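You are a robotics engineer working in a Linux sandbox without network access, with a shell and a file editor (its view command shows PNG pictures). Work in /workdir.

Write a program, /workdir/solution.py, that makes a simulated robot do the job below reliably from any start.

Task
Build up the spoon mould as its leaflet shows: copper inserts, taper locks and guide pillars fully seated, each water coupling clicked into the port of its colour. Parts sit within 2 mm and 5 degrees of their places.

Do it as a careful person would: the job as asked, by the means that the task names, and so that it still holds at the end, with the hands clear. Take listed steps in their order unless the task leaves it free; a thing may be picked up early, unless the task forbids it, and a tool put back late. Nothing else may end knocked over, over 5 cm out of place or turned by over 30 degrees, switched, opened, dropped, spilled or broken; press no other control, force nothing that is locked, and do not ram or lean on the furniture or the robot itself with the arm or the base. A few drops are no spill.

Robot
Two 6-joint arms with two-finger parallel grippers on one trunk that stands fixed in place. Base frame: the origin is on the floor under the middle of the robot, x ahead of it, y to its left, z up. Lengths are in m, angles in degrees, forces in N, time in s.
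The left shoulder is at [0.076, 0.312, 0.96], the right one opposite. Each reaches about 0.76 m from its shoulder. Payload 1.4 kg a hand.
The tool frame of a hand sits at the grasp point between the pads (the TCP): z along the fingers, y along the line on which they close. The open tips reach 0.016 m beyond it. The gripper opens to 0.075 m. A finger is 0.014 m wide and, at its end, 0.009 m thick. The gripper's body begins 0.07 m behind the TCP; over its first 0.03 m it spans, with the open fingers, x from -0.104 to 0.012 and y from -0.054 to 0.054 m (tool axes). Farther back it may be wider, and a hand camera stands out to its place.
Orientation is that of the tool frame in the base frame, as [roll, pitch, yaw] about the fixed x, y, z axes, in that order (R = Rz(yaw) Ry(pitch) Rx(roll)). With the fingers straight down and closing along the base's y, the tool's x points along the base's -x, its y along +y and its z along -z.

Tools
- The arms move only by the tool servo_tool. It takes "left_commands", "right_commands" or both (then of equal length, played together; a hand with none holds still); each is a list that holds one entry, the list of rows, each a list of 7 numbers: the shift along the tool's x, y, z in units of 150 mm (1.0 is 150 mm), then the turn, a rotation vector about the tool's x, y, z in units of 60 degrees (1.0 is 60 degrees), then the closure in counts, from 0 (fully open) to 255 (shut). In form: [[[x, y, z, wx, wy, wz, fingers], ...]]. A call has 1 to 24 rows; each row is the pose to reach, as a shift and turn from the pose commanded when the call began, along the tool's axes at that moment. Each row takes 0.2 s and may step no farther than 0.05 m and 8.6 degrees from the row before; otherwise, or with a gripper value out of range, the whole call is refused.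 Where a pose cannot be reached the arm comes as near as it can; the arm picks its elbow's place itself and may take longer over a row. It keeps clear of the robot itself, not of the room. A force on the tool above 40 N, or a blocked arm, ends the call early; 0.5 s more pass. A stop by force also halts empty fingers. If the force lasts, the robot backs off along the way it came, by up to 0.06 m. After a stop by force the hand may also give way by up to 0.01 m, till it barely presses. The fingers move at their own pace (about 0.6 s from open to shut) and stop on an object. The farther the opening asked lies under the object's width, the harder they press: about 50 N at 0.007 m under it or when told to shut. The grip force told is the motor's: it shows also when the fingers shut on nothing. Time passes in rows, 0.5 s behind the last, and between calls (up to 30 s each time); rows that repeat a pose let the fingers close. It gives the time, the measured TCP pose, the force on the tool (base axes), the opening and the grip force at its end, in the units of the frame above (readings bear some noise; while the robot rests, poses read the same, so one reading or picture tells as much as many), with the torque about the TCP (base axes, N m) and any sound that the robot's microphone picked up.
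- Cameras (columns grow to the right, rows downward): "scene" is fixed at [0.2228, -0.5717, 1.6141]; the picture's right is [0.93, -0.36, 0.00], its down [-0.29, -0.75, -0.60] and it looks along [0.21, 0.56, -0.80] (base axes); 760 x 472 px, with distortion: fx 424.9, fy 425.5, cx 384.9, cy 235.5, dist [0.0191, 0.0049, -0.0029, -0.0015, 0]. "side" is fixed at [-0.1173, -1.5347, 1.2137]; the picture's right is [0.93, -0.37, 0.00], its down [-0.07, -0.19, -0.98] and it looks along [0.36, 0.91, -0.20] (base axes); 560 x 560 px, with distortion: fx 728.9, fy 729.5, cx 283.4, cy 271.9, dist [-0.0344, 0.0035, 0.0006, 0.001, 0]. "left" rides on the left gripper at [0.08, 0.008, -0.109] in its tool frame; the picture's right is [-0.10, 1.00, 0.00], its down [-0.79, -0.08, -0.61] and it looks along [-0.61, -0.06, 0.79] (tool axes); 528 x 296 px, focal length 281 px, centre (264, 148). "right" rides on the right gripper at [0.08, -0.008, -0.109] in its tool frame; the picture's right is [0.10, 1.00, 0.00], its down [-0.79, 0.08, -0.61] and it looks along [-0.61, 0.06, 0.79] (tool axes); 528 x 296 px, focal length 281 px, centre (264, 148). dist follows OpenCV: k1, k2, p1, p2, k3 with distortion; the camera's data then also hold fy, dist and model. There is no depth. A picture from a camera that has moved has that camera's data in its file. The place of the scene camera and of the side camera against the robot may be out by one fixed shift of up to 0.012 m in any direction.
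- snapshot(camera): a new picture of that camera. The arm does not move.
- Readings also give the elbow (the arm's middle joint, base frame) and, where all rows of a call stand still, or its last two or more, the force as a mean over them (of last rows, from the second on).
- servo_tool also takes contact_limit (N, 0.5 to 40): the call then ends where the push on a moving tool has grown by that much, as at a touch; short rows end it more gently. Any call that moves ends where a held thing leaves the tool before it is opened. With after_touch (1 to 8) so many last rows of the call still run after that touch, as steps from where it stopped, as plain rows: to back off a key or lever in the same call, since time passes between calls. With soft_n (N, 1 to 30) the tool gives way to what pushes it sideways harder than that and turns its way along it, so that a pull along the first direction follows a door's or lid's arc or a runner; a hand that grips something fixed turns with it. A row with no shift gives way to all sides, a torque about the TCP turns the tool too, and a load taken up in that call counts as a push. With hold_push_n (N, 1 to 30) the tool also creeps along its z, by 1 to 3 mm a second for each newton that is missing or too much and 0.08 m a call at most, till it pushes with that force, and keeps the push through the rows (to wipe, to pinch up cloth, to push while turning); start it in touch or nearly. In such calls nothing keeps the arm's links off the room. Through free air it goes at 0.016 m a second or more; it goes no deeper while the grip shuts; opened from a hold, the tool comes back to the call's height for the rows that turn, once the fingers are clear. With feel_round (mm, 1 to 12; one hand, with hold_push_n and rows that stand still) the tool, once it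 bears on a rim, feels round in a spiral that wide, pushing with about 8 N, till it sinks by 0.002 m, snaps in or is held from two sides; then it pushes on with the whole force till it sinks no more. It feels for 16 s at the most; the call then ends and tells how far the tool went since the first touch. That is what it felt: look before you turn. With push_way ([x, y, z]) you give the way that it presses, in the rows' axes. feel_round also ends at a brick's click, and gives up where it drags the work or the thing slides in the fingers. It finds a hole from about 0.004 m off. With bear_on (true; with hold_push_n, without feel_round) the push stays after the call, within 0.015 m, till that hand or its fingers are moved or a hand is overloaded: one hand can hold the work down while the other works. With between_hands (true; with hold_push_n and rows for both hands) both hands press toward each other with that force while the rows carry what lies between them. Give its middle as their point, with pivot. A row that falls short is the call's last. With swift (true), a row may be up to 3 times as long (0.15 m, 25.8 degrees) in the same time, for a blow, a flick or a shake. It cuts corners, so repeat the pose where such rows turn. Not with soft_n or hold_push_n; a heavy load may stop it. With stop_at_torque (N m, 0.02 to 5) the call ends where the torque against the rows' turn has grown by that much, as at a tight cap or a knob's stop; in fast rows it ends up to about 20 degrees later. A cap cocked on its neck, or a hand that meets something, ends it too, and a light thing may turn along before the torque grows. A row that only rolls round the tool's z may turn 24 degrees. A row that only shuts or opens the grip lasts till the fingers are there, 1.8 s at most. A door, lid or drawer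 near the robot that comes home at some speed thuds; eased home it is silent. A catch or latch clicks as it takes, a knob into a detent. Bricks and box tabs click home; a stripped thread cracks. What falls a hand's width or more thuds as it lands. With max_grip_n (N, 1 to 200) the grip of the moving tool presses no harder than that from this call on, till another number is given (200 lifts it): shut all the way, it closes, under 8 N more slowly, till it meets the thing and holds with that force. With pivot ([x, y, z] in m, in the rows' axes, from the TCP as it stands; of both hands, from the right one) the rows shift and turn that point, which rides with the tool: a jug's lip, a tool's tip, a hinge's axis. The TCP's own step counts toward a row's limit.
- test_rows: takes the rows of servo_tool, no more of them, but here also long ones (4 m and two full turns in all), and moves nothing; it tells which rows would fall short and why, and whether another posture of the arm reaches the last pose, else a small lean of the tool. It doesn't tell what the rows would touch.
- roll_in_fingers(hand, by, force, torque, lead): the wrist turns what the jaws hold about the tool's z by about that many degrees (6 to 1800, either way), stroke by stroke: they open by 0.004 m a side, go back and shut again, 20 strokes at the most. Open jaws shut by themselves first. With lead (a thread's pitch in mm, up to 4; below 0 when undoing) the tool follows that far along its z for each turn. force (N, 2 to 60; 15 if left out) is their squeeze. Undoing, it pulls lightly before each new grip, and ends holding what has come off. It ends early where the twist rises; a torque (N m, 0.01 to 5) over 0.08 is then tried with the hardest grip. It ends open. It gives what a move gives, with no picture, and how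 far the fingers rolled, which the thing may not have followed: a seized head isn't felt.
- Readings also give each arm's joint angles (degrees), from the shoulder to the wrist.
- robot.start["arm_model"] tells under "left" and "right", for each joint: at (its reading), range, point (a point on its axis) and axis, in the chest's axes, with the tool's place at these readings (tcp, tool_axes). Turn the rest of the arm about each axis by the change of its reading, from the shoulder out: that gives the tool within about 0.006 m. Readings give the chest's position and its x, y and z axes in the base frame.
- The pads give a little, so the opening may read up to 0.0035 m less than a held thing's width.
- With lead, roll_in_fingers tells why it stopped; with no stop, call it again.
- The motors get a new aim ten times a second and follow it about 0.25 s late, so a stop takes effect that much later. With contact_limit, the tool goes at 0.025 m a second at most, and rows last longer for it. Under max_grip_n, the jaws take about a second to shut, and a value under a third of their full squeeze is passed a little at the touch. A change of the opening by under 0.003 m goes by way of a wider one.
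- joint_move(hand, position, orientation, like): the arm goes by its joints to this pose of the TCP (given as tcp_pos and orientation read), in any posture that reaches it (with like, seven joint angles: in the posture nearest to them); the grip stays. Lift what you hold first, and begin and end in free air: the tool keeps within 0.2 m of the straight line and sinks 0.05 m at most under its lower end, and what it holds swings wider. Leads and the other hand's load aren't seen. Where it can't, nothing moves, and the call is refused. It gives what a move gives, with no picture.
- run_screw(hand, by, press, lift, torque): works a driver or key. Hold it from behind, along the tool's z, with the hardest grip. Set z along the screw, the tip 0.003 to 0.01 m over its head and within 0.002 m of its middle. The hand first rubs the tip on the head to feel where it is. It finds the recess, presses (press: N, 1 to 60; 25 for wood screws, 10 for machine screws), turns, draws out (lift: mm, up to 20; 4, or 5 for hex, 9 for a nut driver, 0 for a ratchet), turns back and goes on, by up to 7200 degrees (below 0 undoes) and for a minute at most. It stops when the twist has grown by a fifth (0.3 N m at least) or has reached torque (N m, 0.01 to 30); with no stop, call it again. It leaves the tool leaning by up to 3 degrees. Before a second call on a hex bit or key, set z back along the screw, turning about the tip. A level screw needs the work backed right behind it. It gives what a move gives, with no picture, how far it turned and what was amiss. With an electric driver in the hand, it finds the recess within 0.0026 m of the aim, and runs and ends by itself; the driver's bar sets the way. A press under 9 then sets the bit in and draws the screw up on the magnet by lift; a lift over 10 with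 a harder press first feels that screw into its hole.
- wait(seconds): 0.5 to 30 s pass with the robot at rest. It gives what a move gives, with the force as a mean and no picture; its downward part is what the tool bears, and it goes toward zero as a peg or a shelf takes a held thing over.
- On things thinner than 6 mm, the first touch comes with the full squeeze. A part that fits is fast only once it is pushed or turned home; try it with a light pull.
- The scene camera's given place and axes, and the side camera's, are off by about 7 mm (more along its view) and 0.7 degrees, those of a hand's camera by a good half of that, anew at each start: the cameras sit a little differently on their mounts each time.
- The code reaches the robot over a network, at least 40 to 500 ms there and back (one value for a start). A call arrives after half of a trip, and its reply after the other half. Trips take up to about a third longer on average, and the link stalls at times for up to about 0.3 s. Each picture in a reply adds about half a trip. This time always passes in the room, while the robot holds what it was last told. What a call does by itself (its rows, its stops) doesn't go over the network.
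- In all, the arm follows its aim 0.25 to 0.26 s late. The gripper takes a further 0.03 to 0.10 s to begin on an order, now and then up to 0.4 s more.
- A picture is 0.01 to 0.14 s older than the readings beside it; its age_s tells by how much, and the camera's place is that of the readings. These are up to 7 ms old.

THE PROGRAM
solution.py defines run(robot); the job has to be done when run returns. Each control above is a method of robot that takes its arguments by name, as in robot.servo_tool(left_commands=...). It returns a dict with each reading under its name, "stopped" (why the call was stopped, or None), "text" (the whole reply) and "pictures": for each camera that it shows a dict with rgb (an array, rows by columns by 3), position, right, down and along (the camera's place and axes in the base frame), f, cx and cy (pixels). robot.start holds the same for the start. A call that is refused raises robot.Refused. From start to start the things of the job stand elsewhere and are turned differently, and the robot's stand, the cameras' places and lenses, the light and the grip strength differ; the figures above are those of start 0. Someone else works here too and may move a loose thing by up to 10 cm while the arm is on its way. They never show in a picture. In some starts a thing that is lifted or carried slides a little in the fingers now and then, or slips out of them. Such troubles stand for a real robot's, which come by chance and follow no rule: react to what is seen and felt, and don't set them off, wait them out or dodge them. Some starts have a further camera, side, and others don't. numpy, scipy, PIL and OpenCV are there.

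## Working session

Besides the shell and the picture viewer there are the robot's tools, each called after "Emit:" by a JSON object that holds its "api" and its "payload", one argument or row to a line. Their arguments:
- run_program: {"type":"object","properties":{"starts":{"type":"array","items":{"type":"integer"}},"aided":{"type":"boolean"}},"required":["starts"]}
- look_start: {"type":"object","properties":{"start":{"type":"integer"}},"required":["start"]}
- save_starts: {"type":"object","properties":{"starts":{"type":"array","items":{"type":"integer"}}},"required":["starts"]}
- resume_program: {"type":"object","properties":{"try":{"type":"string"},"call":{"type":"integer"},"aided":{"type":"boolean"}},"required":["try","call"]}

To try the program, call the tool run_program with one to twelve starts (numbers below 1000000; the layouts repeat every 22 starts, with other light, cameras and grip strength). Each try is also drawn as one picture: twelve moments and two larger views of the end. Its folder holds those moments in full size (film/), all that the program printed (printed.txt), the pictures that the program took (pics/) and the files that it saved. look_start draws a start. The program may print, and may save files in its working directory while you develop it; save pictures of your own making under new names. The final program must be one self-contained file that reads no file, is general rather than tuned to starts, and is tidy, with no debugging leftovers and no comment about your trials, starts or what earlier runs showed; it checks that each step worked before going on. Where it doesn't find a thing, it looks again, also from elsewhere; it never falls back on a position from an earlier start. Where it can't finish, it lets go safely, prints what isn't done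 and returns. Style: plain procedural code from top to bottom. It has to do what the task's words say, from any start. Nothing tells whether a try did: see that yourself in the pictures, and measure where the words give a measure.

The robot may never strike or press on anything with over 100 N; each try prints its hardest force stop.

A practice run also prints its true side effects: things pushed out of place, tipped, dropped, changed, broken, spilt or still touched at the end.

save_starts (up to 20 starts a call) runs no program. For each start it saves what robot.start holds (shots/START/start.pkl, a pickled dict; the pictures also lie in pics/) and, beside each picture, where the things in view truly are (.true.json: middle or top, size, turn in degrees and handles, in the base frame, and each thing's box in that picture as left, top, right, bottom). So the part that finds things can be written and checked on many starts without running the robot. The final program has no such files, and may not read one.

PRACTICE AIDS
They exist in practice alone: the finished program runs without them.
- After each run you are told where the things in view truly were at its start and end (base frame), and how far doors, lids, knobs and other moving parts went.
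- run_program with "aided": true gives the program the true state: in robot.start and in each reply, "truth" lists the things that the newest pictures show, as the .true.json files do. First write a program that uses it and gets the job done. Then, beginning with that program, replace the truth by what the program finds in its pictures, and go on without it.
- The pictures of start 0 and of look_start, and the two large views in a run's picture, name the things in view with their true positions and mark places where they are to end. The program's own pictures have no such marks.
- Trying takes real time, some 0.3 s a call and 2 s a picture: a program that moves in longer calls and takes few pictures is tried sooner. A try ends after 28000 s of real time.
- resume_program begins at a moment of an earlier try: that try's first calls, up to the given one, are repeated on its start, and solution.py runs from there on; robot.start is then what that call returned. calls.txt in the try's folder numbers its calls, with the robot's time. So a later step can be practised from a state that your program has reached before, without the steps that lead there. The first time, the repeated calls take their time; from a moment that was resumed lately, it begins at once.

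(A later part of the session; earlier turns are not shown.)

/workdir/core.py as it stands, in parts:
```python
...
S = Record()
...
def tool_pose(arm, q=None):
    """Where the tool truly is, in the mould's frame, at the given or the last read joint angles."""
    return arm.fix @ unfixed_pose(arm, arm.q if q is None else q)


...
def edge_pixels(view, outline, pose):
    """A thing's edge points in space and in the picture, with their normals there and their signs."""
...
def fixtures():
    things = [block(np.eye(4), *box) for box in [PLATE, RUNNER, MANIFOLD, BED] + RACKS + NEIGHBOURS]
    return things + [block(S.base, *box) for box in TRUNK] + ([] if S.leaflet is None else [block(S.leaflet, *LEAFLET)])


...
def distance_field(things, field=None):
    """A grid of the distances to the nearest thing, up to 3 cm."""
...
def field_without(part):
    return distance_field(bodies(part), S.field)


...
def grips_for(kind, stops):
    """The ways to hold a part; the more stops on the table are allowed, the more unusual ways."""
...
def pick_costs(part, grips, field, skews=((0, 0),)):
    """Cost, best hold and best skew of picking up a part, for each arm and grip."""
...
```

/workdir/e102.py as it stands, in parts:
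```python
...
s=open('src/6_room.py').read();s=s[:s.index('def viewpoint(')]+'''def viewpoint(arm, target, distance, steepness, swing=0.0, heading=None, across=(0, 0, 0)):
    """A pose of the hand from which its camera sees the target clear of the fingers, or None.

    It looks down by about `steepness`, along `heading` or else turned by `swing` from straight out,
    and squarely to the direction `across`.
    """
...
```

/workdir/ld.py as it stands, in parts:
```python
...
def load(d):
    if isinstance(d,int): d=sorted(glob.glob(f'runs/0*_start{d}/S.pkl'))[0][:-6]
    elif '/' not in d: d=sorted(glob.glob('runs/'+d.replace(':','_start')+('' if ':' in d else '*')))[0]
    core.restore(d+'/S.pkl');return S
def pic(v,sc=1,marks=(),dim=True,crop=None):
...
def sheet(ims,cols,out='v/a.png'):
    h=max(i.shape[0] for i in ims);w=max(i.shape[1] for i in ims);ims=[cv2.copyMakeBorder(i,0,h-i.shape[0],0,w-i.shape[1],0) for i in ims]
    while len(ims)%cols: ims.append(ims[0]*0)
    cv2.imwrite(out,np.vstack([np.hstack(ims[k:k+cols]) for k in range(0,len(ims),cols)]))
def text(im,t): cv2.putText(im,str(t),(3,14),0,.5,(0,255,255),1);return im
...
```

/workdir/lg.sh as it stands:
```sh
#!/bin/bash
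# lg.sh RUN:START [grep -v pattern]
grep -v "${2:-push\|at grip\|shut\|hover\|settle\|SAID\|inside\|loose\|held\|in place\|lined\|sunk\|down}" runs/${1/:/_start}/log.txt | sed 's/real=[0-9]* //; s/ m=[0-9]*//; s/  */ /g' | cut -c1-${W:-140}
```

```bash
cd /workdir; W=170 ./lg.sh 036:197 | tail -n +14; echo; W=170 ./lg.sh 036:195 | tail -n +14; echo;  W=170 ./lg.sh 036:216 zzzz | awk '/MOVE lock/,/MOVE red/' | grep -v "push\|SAID" | tail -n +10
```

```text
MOVE insert [-133.3 -195.5] -> [31. 47.] left 1.8 (0, (-90, 40.0, 24.3, 0), [0, 0], 0.1, 1.8) [t=107 cpu=59 v=17]
MOVE insert [-156.9 -46.3] -> [ 31. -47.] right 1.8 (0, (90, 40.0, 24.3, 0), [0, 0], 0.0, 1.8) [t=191 cpu=63 v=21]
MOVE insert [-150.9 155.7] -> [-31. 47.] left 0.6 (0, (180, 40.0, 24.3, 0), [0, 0], 0.0, 0.6) [t=236 cpu=66 v=25]
MOVE insert [-197.3 41. ] -> [-31. -47.] right 0.5 (0, (180, 40.0, 24.3, 0), [0, 0], 0.0, 0.5) [t=309 cpu=70 v=29]
 stock insert fallen=False merit 0.53 views 1 colour 0.73 at [10.9 29.5 22.9] lean 0 looked=False [0.53, 0.39]
 stock insert fallen=False merit 0.52 views 2 colour 0.80 at [ 14. -49.3 22.9] lean 0 looked=False [0.52, 0.43]
 stock insert fallen=False merit 0.43 views 2 colour 0.53 at [-37.7 -52.1 -1. ] lean 0 looked=False [0.43, 0.4]
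 stock insert fallen=False merit 0.42 views 1 colour 0.67 at [-35.5 28.5 23. ] lean 0 looked=False [0.42, 0.39]
 stock insert fallen=False merit 0.43 views 2 colour 0.56 at [-37.7 -52.1 -1. ] lean 0 looked=False [0.43, 0.4]
 stock insert fallen=True merit 0.87 views 3 colour 0.71 at [-26.1 -50.9 11. ] lean 20 looked=False [0.87, 0.63]
 stock insert fallen=True merit 0.62 views 4 colour 0.83 at [-31.5 -53.3 2.2] lean 76 looked=True [0.62, 0.57, 0.51, 0.49]
 stock insert fallen=True merit 0.47 views 5 colour 0.88 at [-29. -50.7 5.8] lean 6 looked=True [0.47, 0.45]
 stock insert fallen=True merit 0.42 views 5 colour 0.76 at [ 11.5 -49.7 23.6] lean 5 looked=False [0.42, 0.4, 0.4, 0.36]
MOVE lock [-169.4 230.6] -> [72. -0.] left 2.8 (0, (0, 50.0, 18.5, 0), [0, 0], 0.0, 2.8) [t=436 cpu=215 v=39]
MOVE lock [-128.4 41.3] -> [-72. 0.] left 0.8 (0, (0, 20.0, 18.5, 0), [0, 0], 0.0, 0.8) [t=533 cpu=220 v=44]
MOVE red [-56.7 201.1] -> [ 24. 147.8] left 2.2 (0, (0, 25.0, 23.5, 0), [0, 0], 0.0, 2.2) [t=581 cpu=224 v=49]
MOVE blue [ 19.7 270.1] -> [-24. 147.8] left 3.1 (0, (0, 30.0, 29, 0), [0, 0], 2.7, 0.4) [t=628 cpu=228 v=52]
MOVE pillar [ -23. -261.2] -> [-190. -210.] right 4.5 (1, (0, 15.0, 45, 0), [0, 0], 0.0, 4.5) [t=674 cpu=250 v=55]
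Trying again: the part has left the right hand
 stock pillar fallen=False merit 0.61 views 2 colour 0.67 at [-173.1 -201.7 -2. ] lean 0 looked=False [0.61, 0.29]
 stock pillar fallen=False merit 0.64 views 4 colour 0.81 at [-172.8 -201.5 -2.5] lean 0 looked=True [0.64, 0.29]
MOVE pillar [-172.7 -201.5] -> [ 66. 102.] left 1.5 (0, (0, 40.0, 45, 0), [0, 0], 0.0, 0.5) [t=740 cpu=257 v=60]
MOVE pillar [ 115.5 -226.2] -> [ 66. -102.] right 0.6 (0, (0, 45.0, 45, 0), [0, 0], 0.0, 0.6) [t=805 cpu=260 v=64]
MOVE pillar [ 111.8 -163.2] -> [-66. 102.] right 0.7 (0, (0, 45.0, 45, 0), [0, 0], 0.1, 0.6) [t=874 cpu=266 v=68]
 stock thick fallen=False merit 0.48 views 2 colour 0.80 at [ -76.2 -132.9 11.8] lean 0 looked=False [0.48, 0.46]
 stock pillar fallen=True merit 0.70 views 1 colour 0.73 at [ 149.3 -179.7 -36.2] lean 91 looked=False [0.7, 0.69, 0.57, 0.55]
 stock thick fallen=False merit 0.48 views 2 colour 0.80 at [ -76.2 -132.9 11.8] lean 0 looked=False [0.48, 0.46]
 stock pillar fallen=True merit 0.59 views 3 colour 0.87 at [ 144.8 -178. -29.6] lean 94 looked=True [0.59, 0.57, 0.53, 0.49]
 stock pillar fallen=True merit 0.52 views 1 colour 0.67 at [ 0.7 -41.1 7.6] lean 91 looked=False [0.52, 0.5, 0.0, 0.0]
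 stock thick fallen=True merit 0.48 views 2 colour 0.80 at [ -60. -208.9 -7.9] lean 87 looked=False [0.48, 0.46, 0.45, 0.39]
 stock thick fallen=True merit 0.47 views 1 colour 0.57 at [163.8 34.6 -27. ] lean 96 looked=False [0.47, 0.44, 0.0, 0.0]
 stock thick fallen=True merit 0.46 views 2 colour 0.80 at [ -51.2 -111.9 0.5] lean 84 looked=False [0.46, 0.45, 0.0, 0.0]
 stock thick fallen=True merit 0.44 views 3 colour 0.82 at [ 53.3 -208.9 -8.3] lean 90 looked=False [0.44, 0.43, 0.36, 0.32]
 stock thick fallen=True merit 0.42 views 2 colour 0.73 at [-80.1 -83.6 -0.4] lean 84 looked=False [0.42, 0.39, 0.37, 0.37]
 stock thick fallen=True merit 0.42 views 4 colour 0.53 at [ 43.2 -111.1 -17.2] lean 95 looked=False [0.42, 0.4, 0.0, 0.0]
 stock pillar fallen=True merit 0.41 views 2 colour 0.73 at [165.8 -48. -30.5] lean 88 looked=False [0.41, 0.4, 0.0, 0.0]
 stock thick fallen=False merit 0.43 views 3 colour 0.63 at [ -78.6 -134. 12. ] lean 0 looked=False [0.43, 0.41]
 stock pillar fallen=True merit 0.61 views 4 colour 0.89 at [ 145.1 -177.8 -29.8] lean 95 looked=True [0.61, 0.57, 0.52, 0.51]
 stock thick fallen=True merit 0.48 views 2 colour 0.80 at [ -60. -208.9 -7.9] lean 87 looked=False [0.48, 0.46, 0.45, 0.39]
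 stock pillar fallen=True merit 0.46 views 5 colour 0.57 at [ 38.8 -118.8 -17.1] lean 93 looked=False [0.46, 0.31, 0.0, 0.0]
 stock thick fallen=True merit 0.45 views 2 colour 0.67 at [166.1 36.3 -31.2] lean 95 looked=False [0.45, 0.41, 0.0, 0.0]
 stock pillar fallen=True merit 0.43 views 2 colour 0.82 at [ -51.6 -113.9 1. ] lean 84 looked=False [0.43, 0.4, 0.39, 0.39]
 stock pillar fallen=True merit 0.43 views 1 colour 0.73 at [-15.2 -2. 22.3] lean 92 looked=False [0.43, 0.37, 0.33, 0.29]
MOVE thick [-135.7 -307. ] -> [ -66. -102.] right 0.0 (0, (0, 20.0, 45, 0), [0, 0], 0.0, 0.0) [t=977 cpu=357 v=75]
Not done: insert, pillar
END [t=1149 cpu=410 v=88]

MOVE insert [-161.9 91.5] -> [31. 47.] left 0.0 (0, (0, -20.0, 24.3, 0), [0, 0], 0.0, 0.0) [t=111 cpu=59 v=17]
MOVE insert [-106.4 237.4] -> [ 31. -47.] left 0.7 (0, (0, 45.0, 24.3, 0), [0, 0], 0.0, 0.7) [t=212 cpu=71 v=22]
MOVE insert [-187.2 -150.9] -> [-31. 47.] left 0.0 (0, (180, 20.0, 24.3, 0), [0, 0], 0.0, 0.0) [t=268 cpu=74 v=26]
MOVE insert [-137.9 -314.5] -> [-31. -47.] right 0.3 (0, (180, 30.0, 24.3, 0), [0, 0], 0.0, 0.2) [t=331 cpu=79 v=31]
MOVE lock [-205.7 -6.6] -> [72. 0.] left 1.1 (0, (0, 30.0, 18.5, 0), [0, 0], 0.0, 1.1) [t=389 cpu=84 v=35]
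MOVE lock [-33.5 212.6] -> [-72. 0.] left 0.6 (0, (0, 20.0, 18.5, 0), [0, 0], 0.0, 0.6) [t=443 cpu=89 v=39]
MOVE red [-139.2 156.7] -> [ 24. 147.8] left 1.7 (0, (0, 0.0, 23.5, 0), [0, 0], 0.0, 1.7) [t=491 cpu=93 v=44]
MOVE blue [ 80.9 284.6] -> [-24. 147.8] left 2.1 (0, (0, 20.0, 23.5, 0), [0, 0], 0.2, 1.9) [t=562 cpu=98 v=48]
MOVE pillar [-126.4 -190.7] -> [ 66. 102.] left 0.1 (0, (0, 25.0, 45, 0), [0, 0], 0.0, 0.1) [t=652 cpu=105 v=52]
 stock thick fallen=False merit 0.47 views 2 colour 0.67 at [-90.1 -2.7 38.4] lean 0 looked=False [0.47, 0.44]
 stock thick fallen=False merit 0.45 views 2 colour 0.80 at [-40.4 -2.7 49.1] lean 0 looked=False [0.45, 0.32]
 stock pillar fallen=True merit 0.71 views 1 colour 0.67 at [-139.9 -235. -27.5] lean 103 looked=False [0.71, 0.47, 0.31, 0.18]
 stock pillar fallen=True merit 0.55 views 2 colour 0.80 at [-18.1 4.8 12.3] lean 84 looked=False [0.55, 0.48, 0.45, 0.36]
 stock thick fallen=False merit 0.47 views 2 colour 0.67 at [-90.1 -2.7 38.4] lean 0 looked=False [0.47, 0.44]
 stock thick fallen=False merit 0.45 views 2 colour 0.82 at [-40.4 -2.7 49.1] lean 0 looked=False [0.45, 0.32]
 stock pillar fallen=False merit 0.41 views 2 colour 0.67 at [ 160. -165.8 -2. ] lean 0 looked=False [0.41, 0.32]
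 stock pillar fallen=True merit 0.78 views 3 colour 0.86 at [-142.6 -242.2 -29.3] lean 95 looked=True [0.78, 0.63, 0.61, 0.54]
 stock pillar fallen=True merit 0.62 views 2 colour 0.55 at [ 59.7 -339.8 -27.8] lean 85 looked=False [0.62, 0.24, 0.0, 0.0]
MOVE pillar [111.4 -26. ] -> [ 66. 102.] left 0.8 (0, (0, 40.0, 45, 0), [0, 0], 0.3, 0.5) [t=726 cpu=147 v=57]
MOVE pillar [ 78.1 -291.4] -> [ 66. -102.] right 0.4 (0, (0, 35.0, 45, 0), [0, 0], 0.0, 0.4) [t=806 cpu=153 v=61]
MOVE pillar [-128.6 -207. ] -> [-66. 102.] right 5.6 (0, (0, 65.0, 54, 0), [0, 0], 3.4, 1.1) [t=858 cpu=157 v=65]
Trying again: the fingers did not get to the part
MOVE pillar [-127.9 -207.2] -> [-190. -210.] right 7.2 (1, (0, -50.0, 54, 0), [0, 0], 1.1, 4.1) [t=930 cpu=169 v=66]
MOVE pillar [-190.9 -208.1] -> [-66. 102.] left 2.0 (0, (0, 20.0, 45, 0), [0, 0], 0.0, 0.0) [t=987 cpu=174 v=70]
MOVE thick [103.8 105.8] -> [ -66. -102.] left 0.6 (0, (0, 30.0, 54, 0), [0, 0], 0.4, 0.2) [t=1056 cpu=179 v=75]
The mould is built up.
END [t=1143 cpu=193 v=84]

 sunk [-1.3 -0.4 0.1] [ 0. -0.2 0.1 0.4 -0.1 -0.1]
 at grip [-1.4 -0.5 0.5]
 shut 0.0253
 hover [ 2.2 -3.5 14.1] True [-0.1 -0.2 0.1 -0.2 1.1 -0.7]
 held 0.82 55 [-0. -0.1 0. 0.2 0.2 0.8] 0.73 55 [ 0.2 0.5 -0.2 -1.1 0. 3.5]
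 settle [3.0, 1.3, 1.0, 2.5, 2.3, 1.9, 0.5] down [-0.8 0. -1.4] lean 0.5 depth 11
 held 0.65 31 [ 0. -0. -0. 0.7 0.1 -0.8] 0.63 28 [ 0.1 -11.5 -0.1 -1.5 -0.1 2.1]
 inside [-0.1 0.7 -7.7] True
 in place 0.94 54 rise 0.5 lean 0.1 [-0. -0.2] [True]
MOVE lock [216.2 251.9] -> [-72. 0.] left 13.8 (0, (0, 62.5, 33, 2.5), [0, 0], 12.7, 1.1) [t=512 cpu=105 v=41]
 loose 0.21 0.95 40 0.71 [-1.8 -2. -2.6] [False]
 lined [3.7 2.8 9.6] [-0.2 -0.4 -0.5 -0.4 -0.1 0.1] [ 1. 1. -1. -1. -1. 1.]
 lined [-2.5 -1.6 -5.3] [ 0.2 -0.2 1.2 -0.3 0.4 0.2] [ 1. 1. -1. -1. -1. 1.]
 lined [ 2.1 -0.8 2.1] [ 0.1 0.3 -0.6 -0.3 -0.1 0.1] [ 1. 1. -1. -1. -1. 1.]
 lined [0.7 0.1 3. ] [-0. -0.4 0.4 -0.4 -0.1 -0. ] [ 1. 1. -1. -1. -1. 1.]
 sunk [-4.9 -0.4 -4. ] [-0.1 -0.8 1.6 0.5 -0.3 -0.1]
 at grip [-3.9 -0.3 -3.8]
 lined [0.2 1.8 0.2] [-0.1 0. -0.2 0.1 0.2 0.2] [ 1. 1. -1. -1. -1. 1.]
 lined [0.6 1.1 4.6] [-0.1 -0.8 0.8 -0.4 0.1 0.1] [ 1. 1. -1. -1. -1. 1.]
 lined [ 1.8 -0.3 1.9] [ 0.1 0.3 -0.8 0. 0.2 0.1] [ 1. 1. -1. -1. -1. 1.]
 lined [-1.2 -0.5 -1.4] [ 0.1 -0.4 1.1 -0.6 0.1 0.1] [ 1. 1. -1. -1. -1. 1.]
 sunk [ 1.8 -1.4 -0.1] [ 0. 0.9 -1.5 0.1 -0.3 0.2]
 at grip [ 2.3 -1.3 -0.2]
 lined [2. 1.4 7.4] [-0.1 -0.4 -0.3 0.1 0.1 0.1] [ 1. 1. -1. -1. -1. 1.]
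 lined [-1. 1.4 -1.9] [-0.1 -0.1 0.3 0.1 0.3 0.2] [ 1. 1. -1. -1. -1. 1.]
 lined [ 5.1 0.2 12.7] [ 0.1 -0.7 -0.1 -1. 0.4 0.3] [ 1. 1. -1. -1. -1. 1.]
 lined [ -4.7 -0.8 -10.9] [ 0. -0. 1.6 -0.3 0. 0.4] [ 1. 1. -1. -1. -1. 1.]
 lined [2.5 0.2 1.9] [ 0. 0.4 -0.8 -0.2 0.2 0.2] [ 1. 1. -1. -1. -1. 1.]
 sunk [ 4.7 -0.1 10.9] [ 0.1 -0.7 0.3 -1.3 0.2 0.3]
 at grip [ 4.3 -1. 3. ]
 lined [ 0.4 -0.9 3.4] [ 0. -0.5 0.6 -0.4 -0. 0.5] [ 1. 1. -1. -1. -1. 1.]
 lined [0.6 2. 2. ] [-0.2 -0.5 1. -1. -0.1 -0. ] [ 1. 1. -1. -1. -1. 1.]
 lined [4.1 0.2 8.9] [ 0.1 -0.2 -0.8 -0.3 0.4 0.2] [ 1. 1. -1. -1. -1. 1.]
 lined [ 0.4 -0.4 -5.2] [ 0.1 1. -0.9 0. 0.2 0.3] [ 1. 1. -1. -1. -1. 1.]
 lined [-1.3 0.2 0.3] [ 0. -0.1 -0.2 1. 0.2 0.2] [ 1. 1. -1. -1. -1. 1.]
 sunk [-3.4 -0.4 -4.1] [ 0. -0.2 0.6 0.7 0. 0.2]
 at grip [-2.6 -0.3 -3.9]
Trying again: the fingers did not get to the part
MOVE lock [216.2 251.9] -> [-72. 0.] left 17.5 (0, (0, 62.5, 33, 2.5), [0, 0], 15.4, 1.1) [t=594 cpu=128 v=42]
 loose 1.0 1.0 32 0.59 [-0.4 -1.2 -1.2] [False]
 lined [-0.2 -0. 1.8] [-0. -0.3 0.2 0.1 -0.1 -0.2] [-1. 1. -1. -1. -1. 1.]
 lined [ 0.4 -0.6 -3.3] [ 0.1 0.6 -0.4 -0.2 0.1 -0.1] [-1. 1. -1. -1. -1. 1.]
 lined [ 0.9 -0.7 6.1] [ 0.1 -0.7 0.4 -0. 0.1 0.2] [-1. 1. -1. -1. -1. 1.]
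 lined [-0.7 -0.2 -4.5] [ 0.1 0.4 0. -0.1 0.3 0.1] [-1. 1. -1. -1. -1. 1.]
 lined [-1.4 -0.3 0.2] [ 0.1 -0.5 0.6 0.4 0.2 -0. ] [-1. 1. -1. -1. -1. 1.]
 sunk [-1.1 -0.2 -3. ] [ 0. 0.5 -0.6 0.6 0.1 0. ]
 at grip [-0.1 -0.2 -1.9]
 shut 0.0173
 hover [ 6.8 -3.1 14.7] True [ 0.1 -0.1 0.1 -0.6 0.8 -0.6]
 held 0.7 63 [-0.1 0. 0.2 0.8 0.6 0.5] 0.79 62 [-0.5 -0.1 1.1 1. 0.2 -0. ]
 settle [6.8, 2.5, 1.5, 1.3, 3.1, 2.3, 1.0] down [-0.5 0. -2.3] lean 0.7 depth 12
 held 0.73 38 [-0. 0. 0. 0.2 -0.7 -0.2] 0.83 36 [-0.2 2. 0.5 1.4 -0.4 -1.4]
 inside [ 3. -1.6 -11.5] True
 in place 0.62 48 rise -0.2 lean 0.1 [0.1 0.2] [True]
MOVE red [-98.3 131.3] -> [ 24. 147.8] left 2.4 (0, (0, 25.0, 29, 0), [0, 0], 2.2, 0.2) [t=680 cpu=132 v=46]
```

```bash
cd /workdir; cat > t75.py <<'EOF'
from ld import *
for d in sorted(glob.glob('runs/02[5-9]_start*')+glob.glob('runs/03*_start*')):
    try: s=pickle.load(open(d+'/S.pkl','rb'))
    except Exception as e: continue
    L=[l for l in s['log'] if l[0]=='drive' and len(l)>6]
    for i,l in enumerate(L):
        if l[6] and 'left the tool' in l[6]:
            arm=[a for a in s['arms'] if a.name==l[1]][0];arm.fix=np.eye(4)
            print(d[5:],l[6][11:17],' | '.join(f'{m[5]-l[5]:.1f}s {(tool_pose(arm,m[3])[:3,3]*1000).round().astype(int)}' for m in L[i-2:i+1]))
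EOF
python t75.py; grep -c "has left" runs/0[23]*/log.txt | grep -v ":0"; W=170 ./lg.sh 036:197 zzz | grep -A16 "MOVE insert \[-197\|MOVE pillar \[ -23" | cut -c1-150
```

```text
030_start158 row 3  -3.3s [26 45 64] | -1.4s [21 47 38] | 0.0s [34 44 45]
030_start172 row 9  -3.9s [-83 290 -12] | -2.8s [-82 290 -13] | 0.0s [-42 252  85]
030_start172 row 22 -7.0s [203 256  -2] | -5.7s [203 257  -2] | 0.0s [-50   5 180]
033_start179 row 9  -3.8s [   4 -312   13] | -2.7s [   5 -312   13] | 0.0s [  25 -282  118]
033_start179 row 9  -3.9s [  11 -307   14] | -2.6s [  11 -307   14] | 0.0s [  30 -283  122]
033_start184 row 11 -5.2s [-165   55  -11] | -3.4s [-165   55  -12] | 0.0s [-91  45  74]
036_start193 row 8  -3.8s [-159  257   -9] | -2.8s [-159  257   -9] | 0.0s [-134  236   89]
036_start195 row 9  -4.1s [-127 -189   14] | -2.9s [-127 -189   14] | 0.0s [ -78 -148  121]
036_start197 row 5  -4.4s [-25 -51  57] | -2.5s [-25 -51  57] | 0.0s [-20 -47  62]
036_start197 row 10 -4.3s [ 107 -162   12] | -3.0s [ 107 -163   12] | 0.0s [  85 -100  144]
runs/036_start197/log.txt:1
MOVE insert [-197.3 41. ] -> [-31. -47.] right 0.5 (0, (180, 40.0, 24.3, 0), [0, 0], 0.0, 0.5) [t=309 cpu=70 v=29]
 loose 0.86 0.88 108 1.0 [-0.5 0.2 0.1] [True]
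 lined [-1.6 0.4 -0.3] [ 0.3 -0. 0.1 0.1 0.2 -0.1] [-1. 1. 1. -1. -1. -1.]
 lined [-0.7 0.1 0.3] [ 0.1 -0.1 -0. 0.2 -0. -0.2] [-1. 1. 1. -1. -1. -1.]
 sunk [-0.8 -0.8 -1.5] [ 0. 0.1 0.1 0. -0.1 -0.2]
 at grip [-0.5 -0.4 -1.2]
 shut 0.0376
 hover [ 7.3 0.8 20.7] True [ 0.1 -0.3 -0.1 -1.6 -1.3 0.4]
 held 0.86 51 [-0. 0.2 0.1 -0.4 0. 0.3] 0.85 52 [ 0.2 0.3 0.3 -0.4 -0.1 0.3]
 SAID 353.2 stopped in row 5 (right hand): the held thing left the tool; the commanded pose is now the measured one
Trying again: the right arm was stopped: stopped in row 5 (right hand): the held thing left the tool; the commanded pose is now the measured one
 in place 0.37 98 rise -2.1 lean 0.3 [-0. 0.1] [True]
 in place 0.35 196 rise 4.9 lean 1.0 [-0. -0.1] [True, True]
 stock insert fallen=False merit 0.53 views 1 colour 0.73 at [10.9 29.5 22.9] lean 0 looked=False [0.53, 0.39]
 stock insert fallen=False merit 0.52 views 2 colour 0.80 at [ 14. -49.3 22.9] lean 0 looked=False [0.52, 0.43]
 stock insert fallen=False merit 0.43 views 2 colour 0.53 at [-37.7 -52.1 -1. ] lean 0 looked=False [0.43, 0.4]
 stock insert fallen=False merit 0.42 views 1 colour 0.67 at [-35.5 28.5 23. ] lean 0 looked=False [0.42, 0.39]
--
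MOVE pillar [ -23. -261.2] -> [-190. -210.] right 4.5 (1, (0, 15.0, 45, 0), [0, 0], 0.0, 4.5) [t=674 cpu=250 v=55]
 loose 0.89 0.89 95 0.68 [0.8 0.2 0.2] [True]
 lined [ 0.3 -0.2 1.5] [-0. -0.4 0.4 -0.4 -0.1 -0.4] [-1. 1. 1. -1. -1. -1.]
 sunk [-0.1 -0.5 0.4] [-0.1 -0.3 0.6 -0.5 -0.2 -0.4]
 at grip [ 0.3 -0.4 0.1]
 shut 0.0152
Trying again: the part has left the right hand
 stock pillar fallen=False merit 0.61 views 2 colour 0.67 at [-173.1 -201.7 -2. ] lean 0 looked=False [0.61, 0.29]
 stock pillar fallen=False merit 0.64 views 4 colour 0.81 at [-172.8 -201.5 -2.5] lean 0 looked=True [0.64, 0.29]
MOVE pillar [-172.7 -201.5] -> [ 66. 102.] left 1.5 (0, (0, 40.0, 45, 0), [0, 0], 0.0, 0.5) [t=740 cpu=257 v=60]
 loose 0.79 0.83 81 0.34 [ 1.3 -0.6 -0.2] [True]
 lined [1.4 0.1 1.6] [-0.1 -0.3 0.3 -0.4 -0.1 -0.2] [-1. 1. 1. -1. -1. 1.]
 lined [-0.5 -1.4 0.9] [ 0.1 0.1 -0.4 0.2 -0.1 -0.3] [-1. 1. 1. -1. -1. 1.]
 lined [-0.9 -0.3 -0.6] [ 0. 0.1 -0.1 0.1 -0.3 -0.2] [-1. 1. 1. -1. -1. 1.]
 sunk [-0.6 0.2 -0.2] [-0.1 -0.1 0.2 -0. -0.4 -0.3]
 at grip [-0.6 0.3 -0.6]
 shut 0.0143
```

```bash
cd /workdir; cat > t76.py <<'EOF'
from ld import *
S=load('036:197');S.field=distance_field(fixtures())
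for a in S.arms: a.fix=np.eye(4)
p=[p for p in S.parts if p.kind=='pillar' and not p.seated][0];print(p.pose,S.leaflet)
f=field_without(p)
g=grips_for('pillar',3);c,sp,sk=pick_costs(p,g,f,[(a,0) for a in (-24,-12,0,12,24)])
print(c.min())
ims=[]
for i in range(68,75):
    v=S.views[i];px=edge_pixels(v,p.shape.outline,p.pose)[1];ims.append(text(pic(v,1,[(px[::3],(0,255,255))]),i))
ims+= [text(pic(S.views[i],1),i) for i in (32,33)]
sheet(ims,3)
EOF
python t76.py
```

```text
[[-0.    1.   -0.03  0.15]
 [ 0.08 -0.03 -1.   -0.14]
 [-1.   -0.   -0.08 -0.03]
 [ 0.    0.    0.    1.  ]] [[ 0.89  0.    0.45  0.16]
 [ 0.    1.    0.    0.  ]
 [-0.45  0.    0.89 -0.04]
 [ 0.    0.    0.    1.  ]]
inf
```

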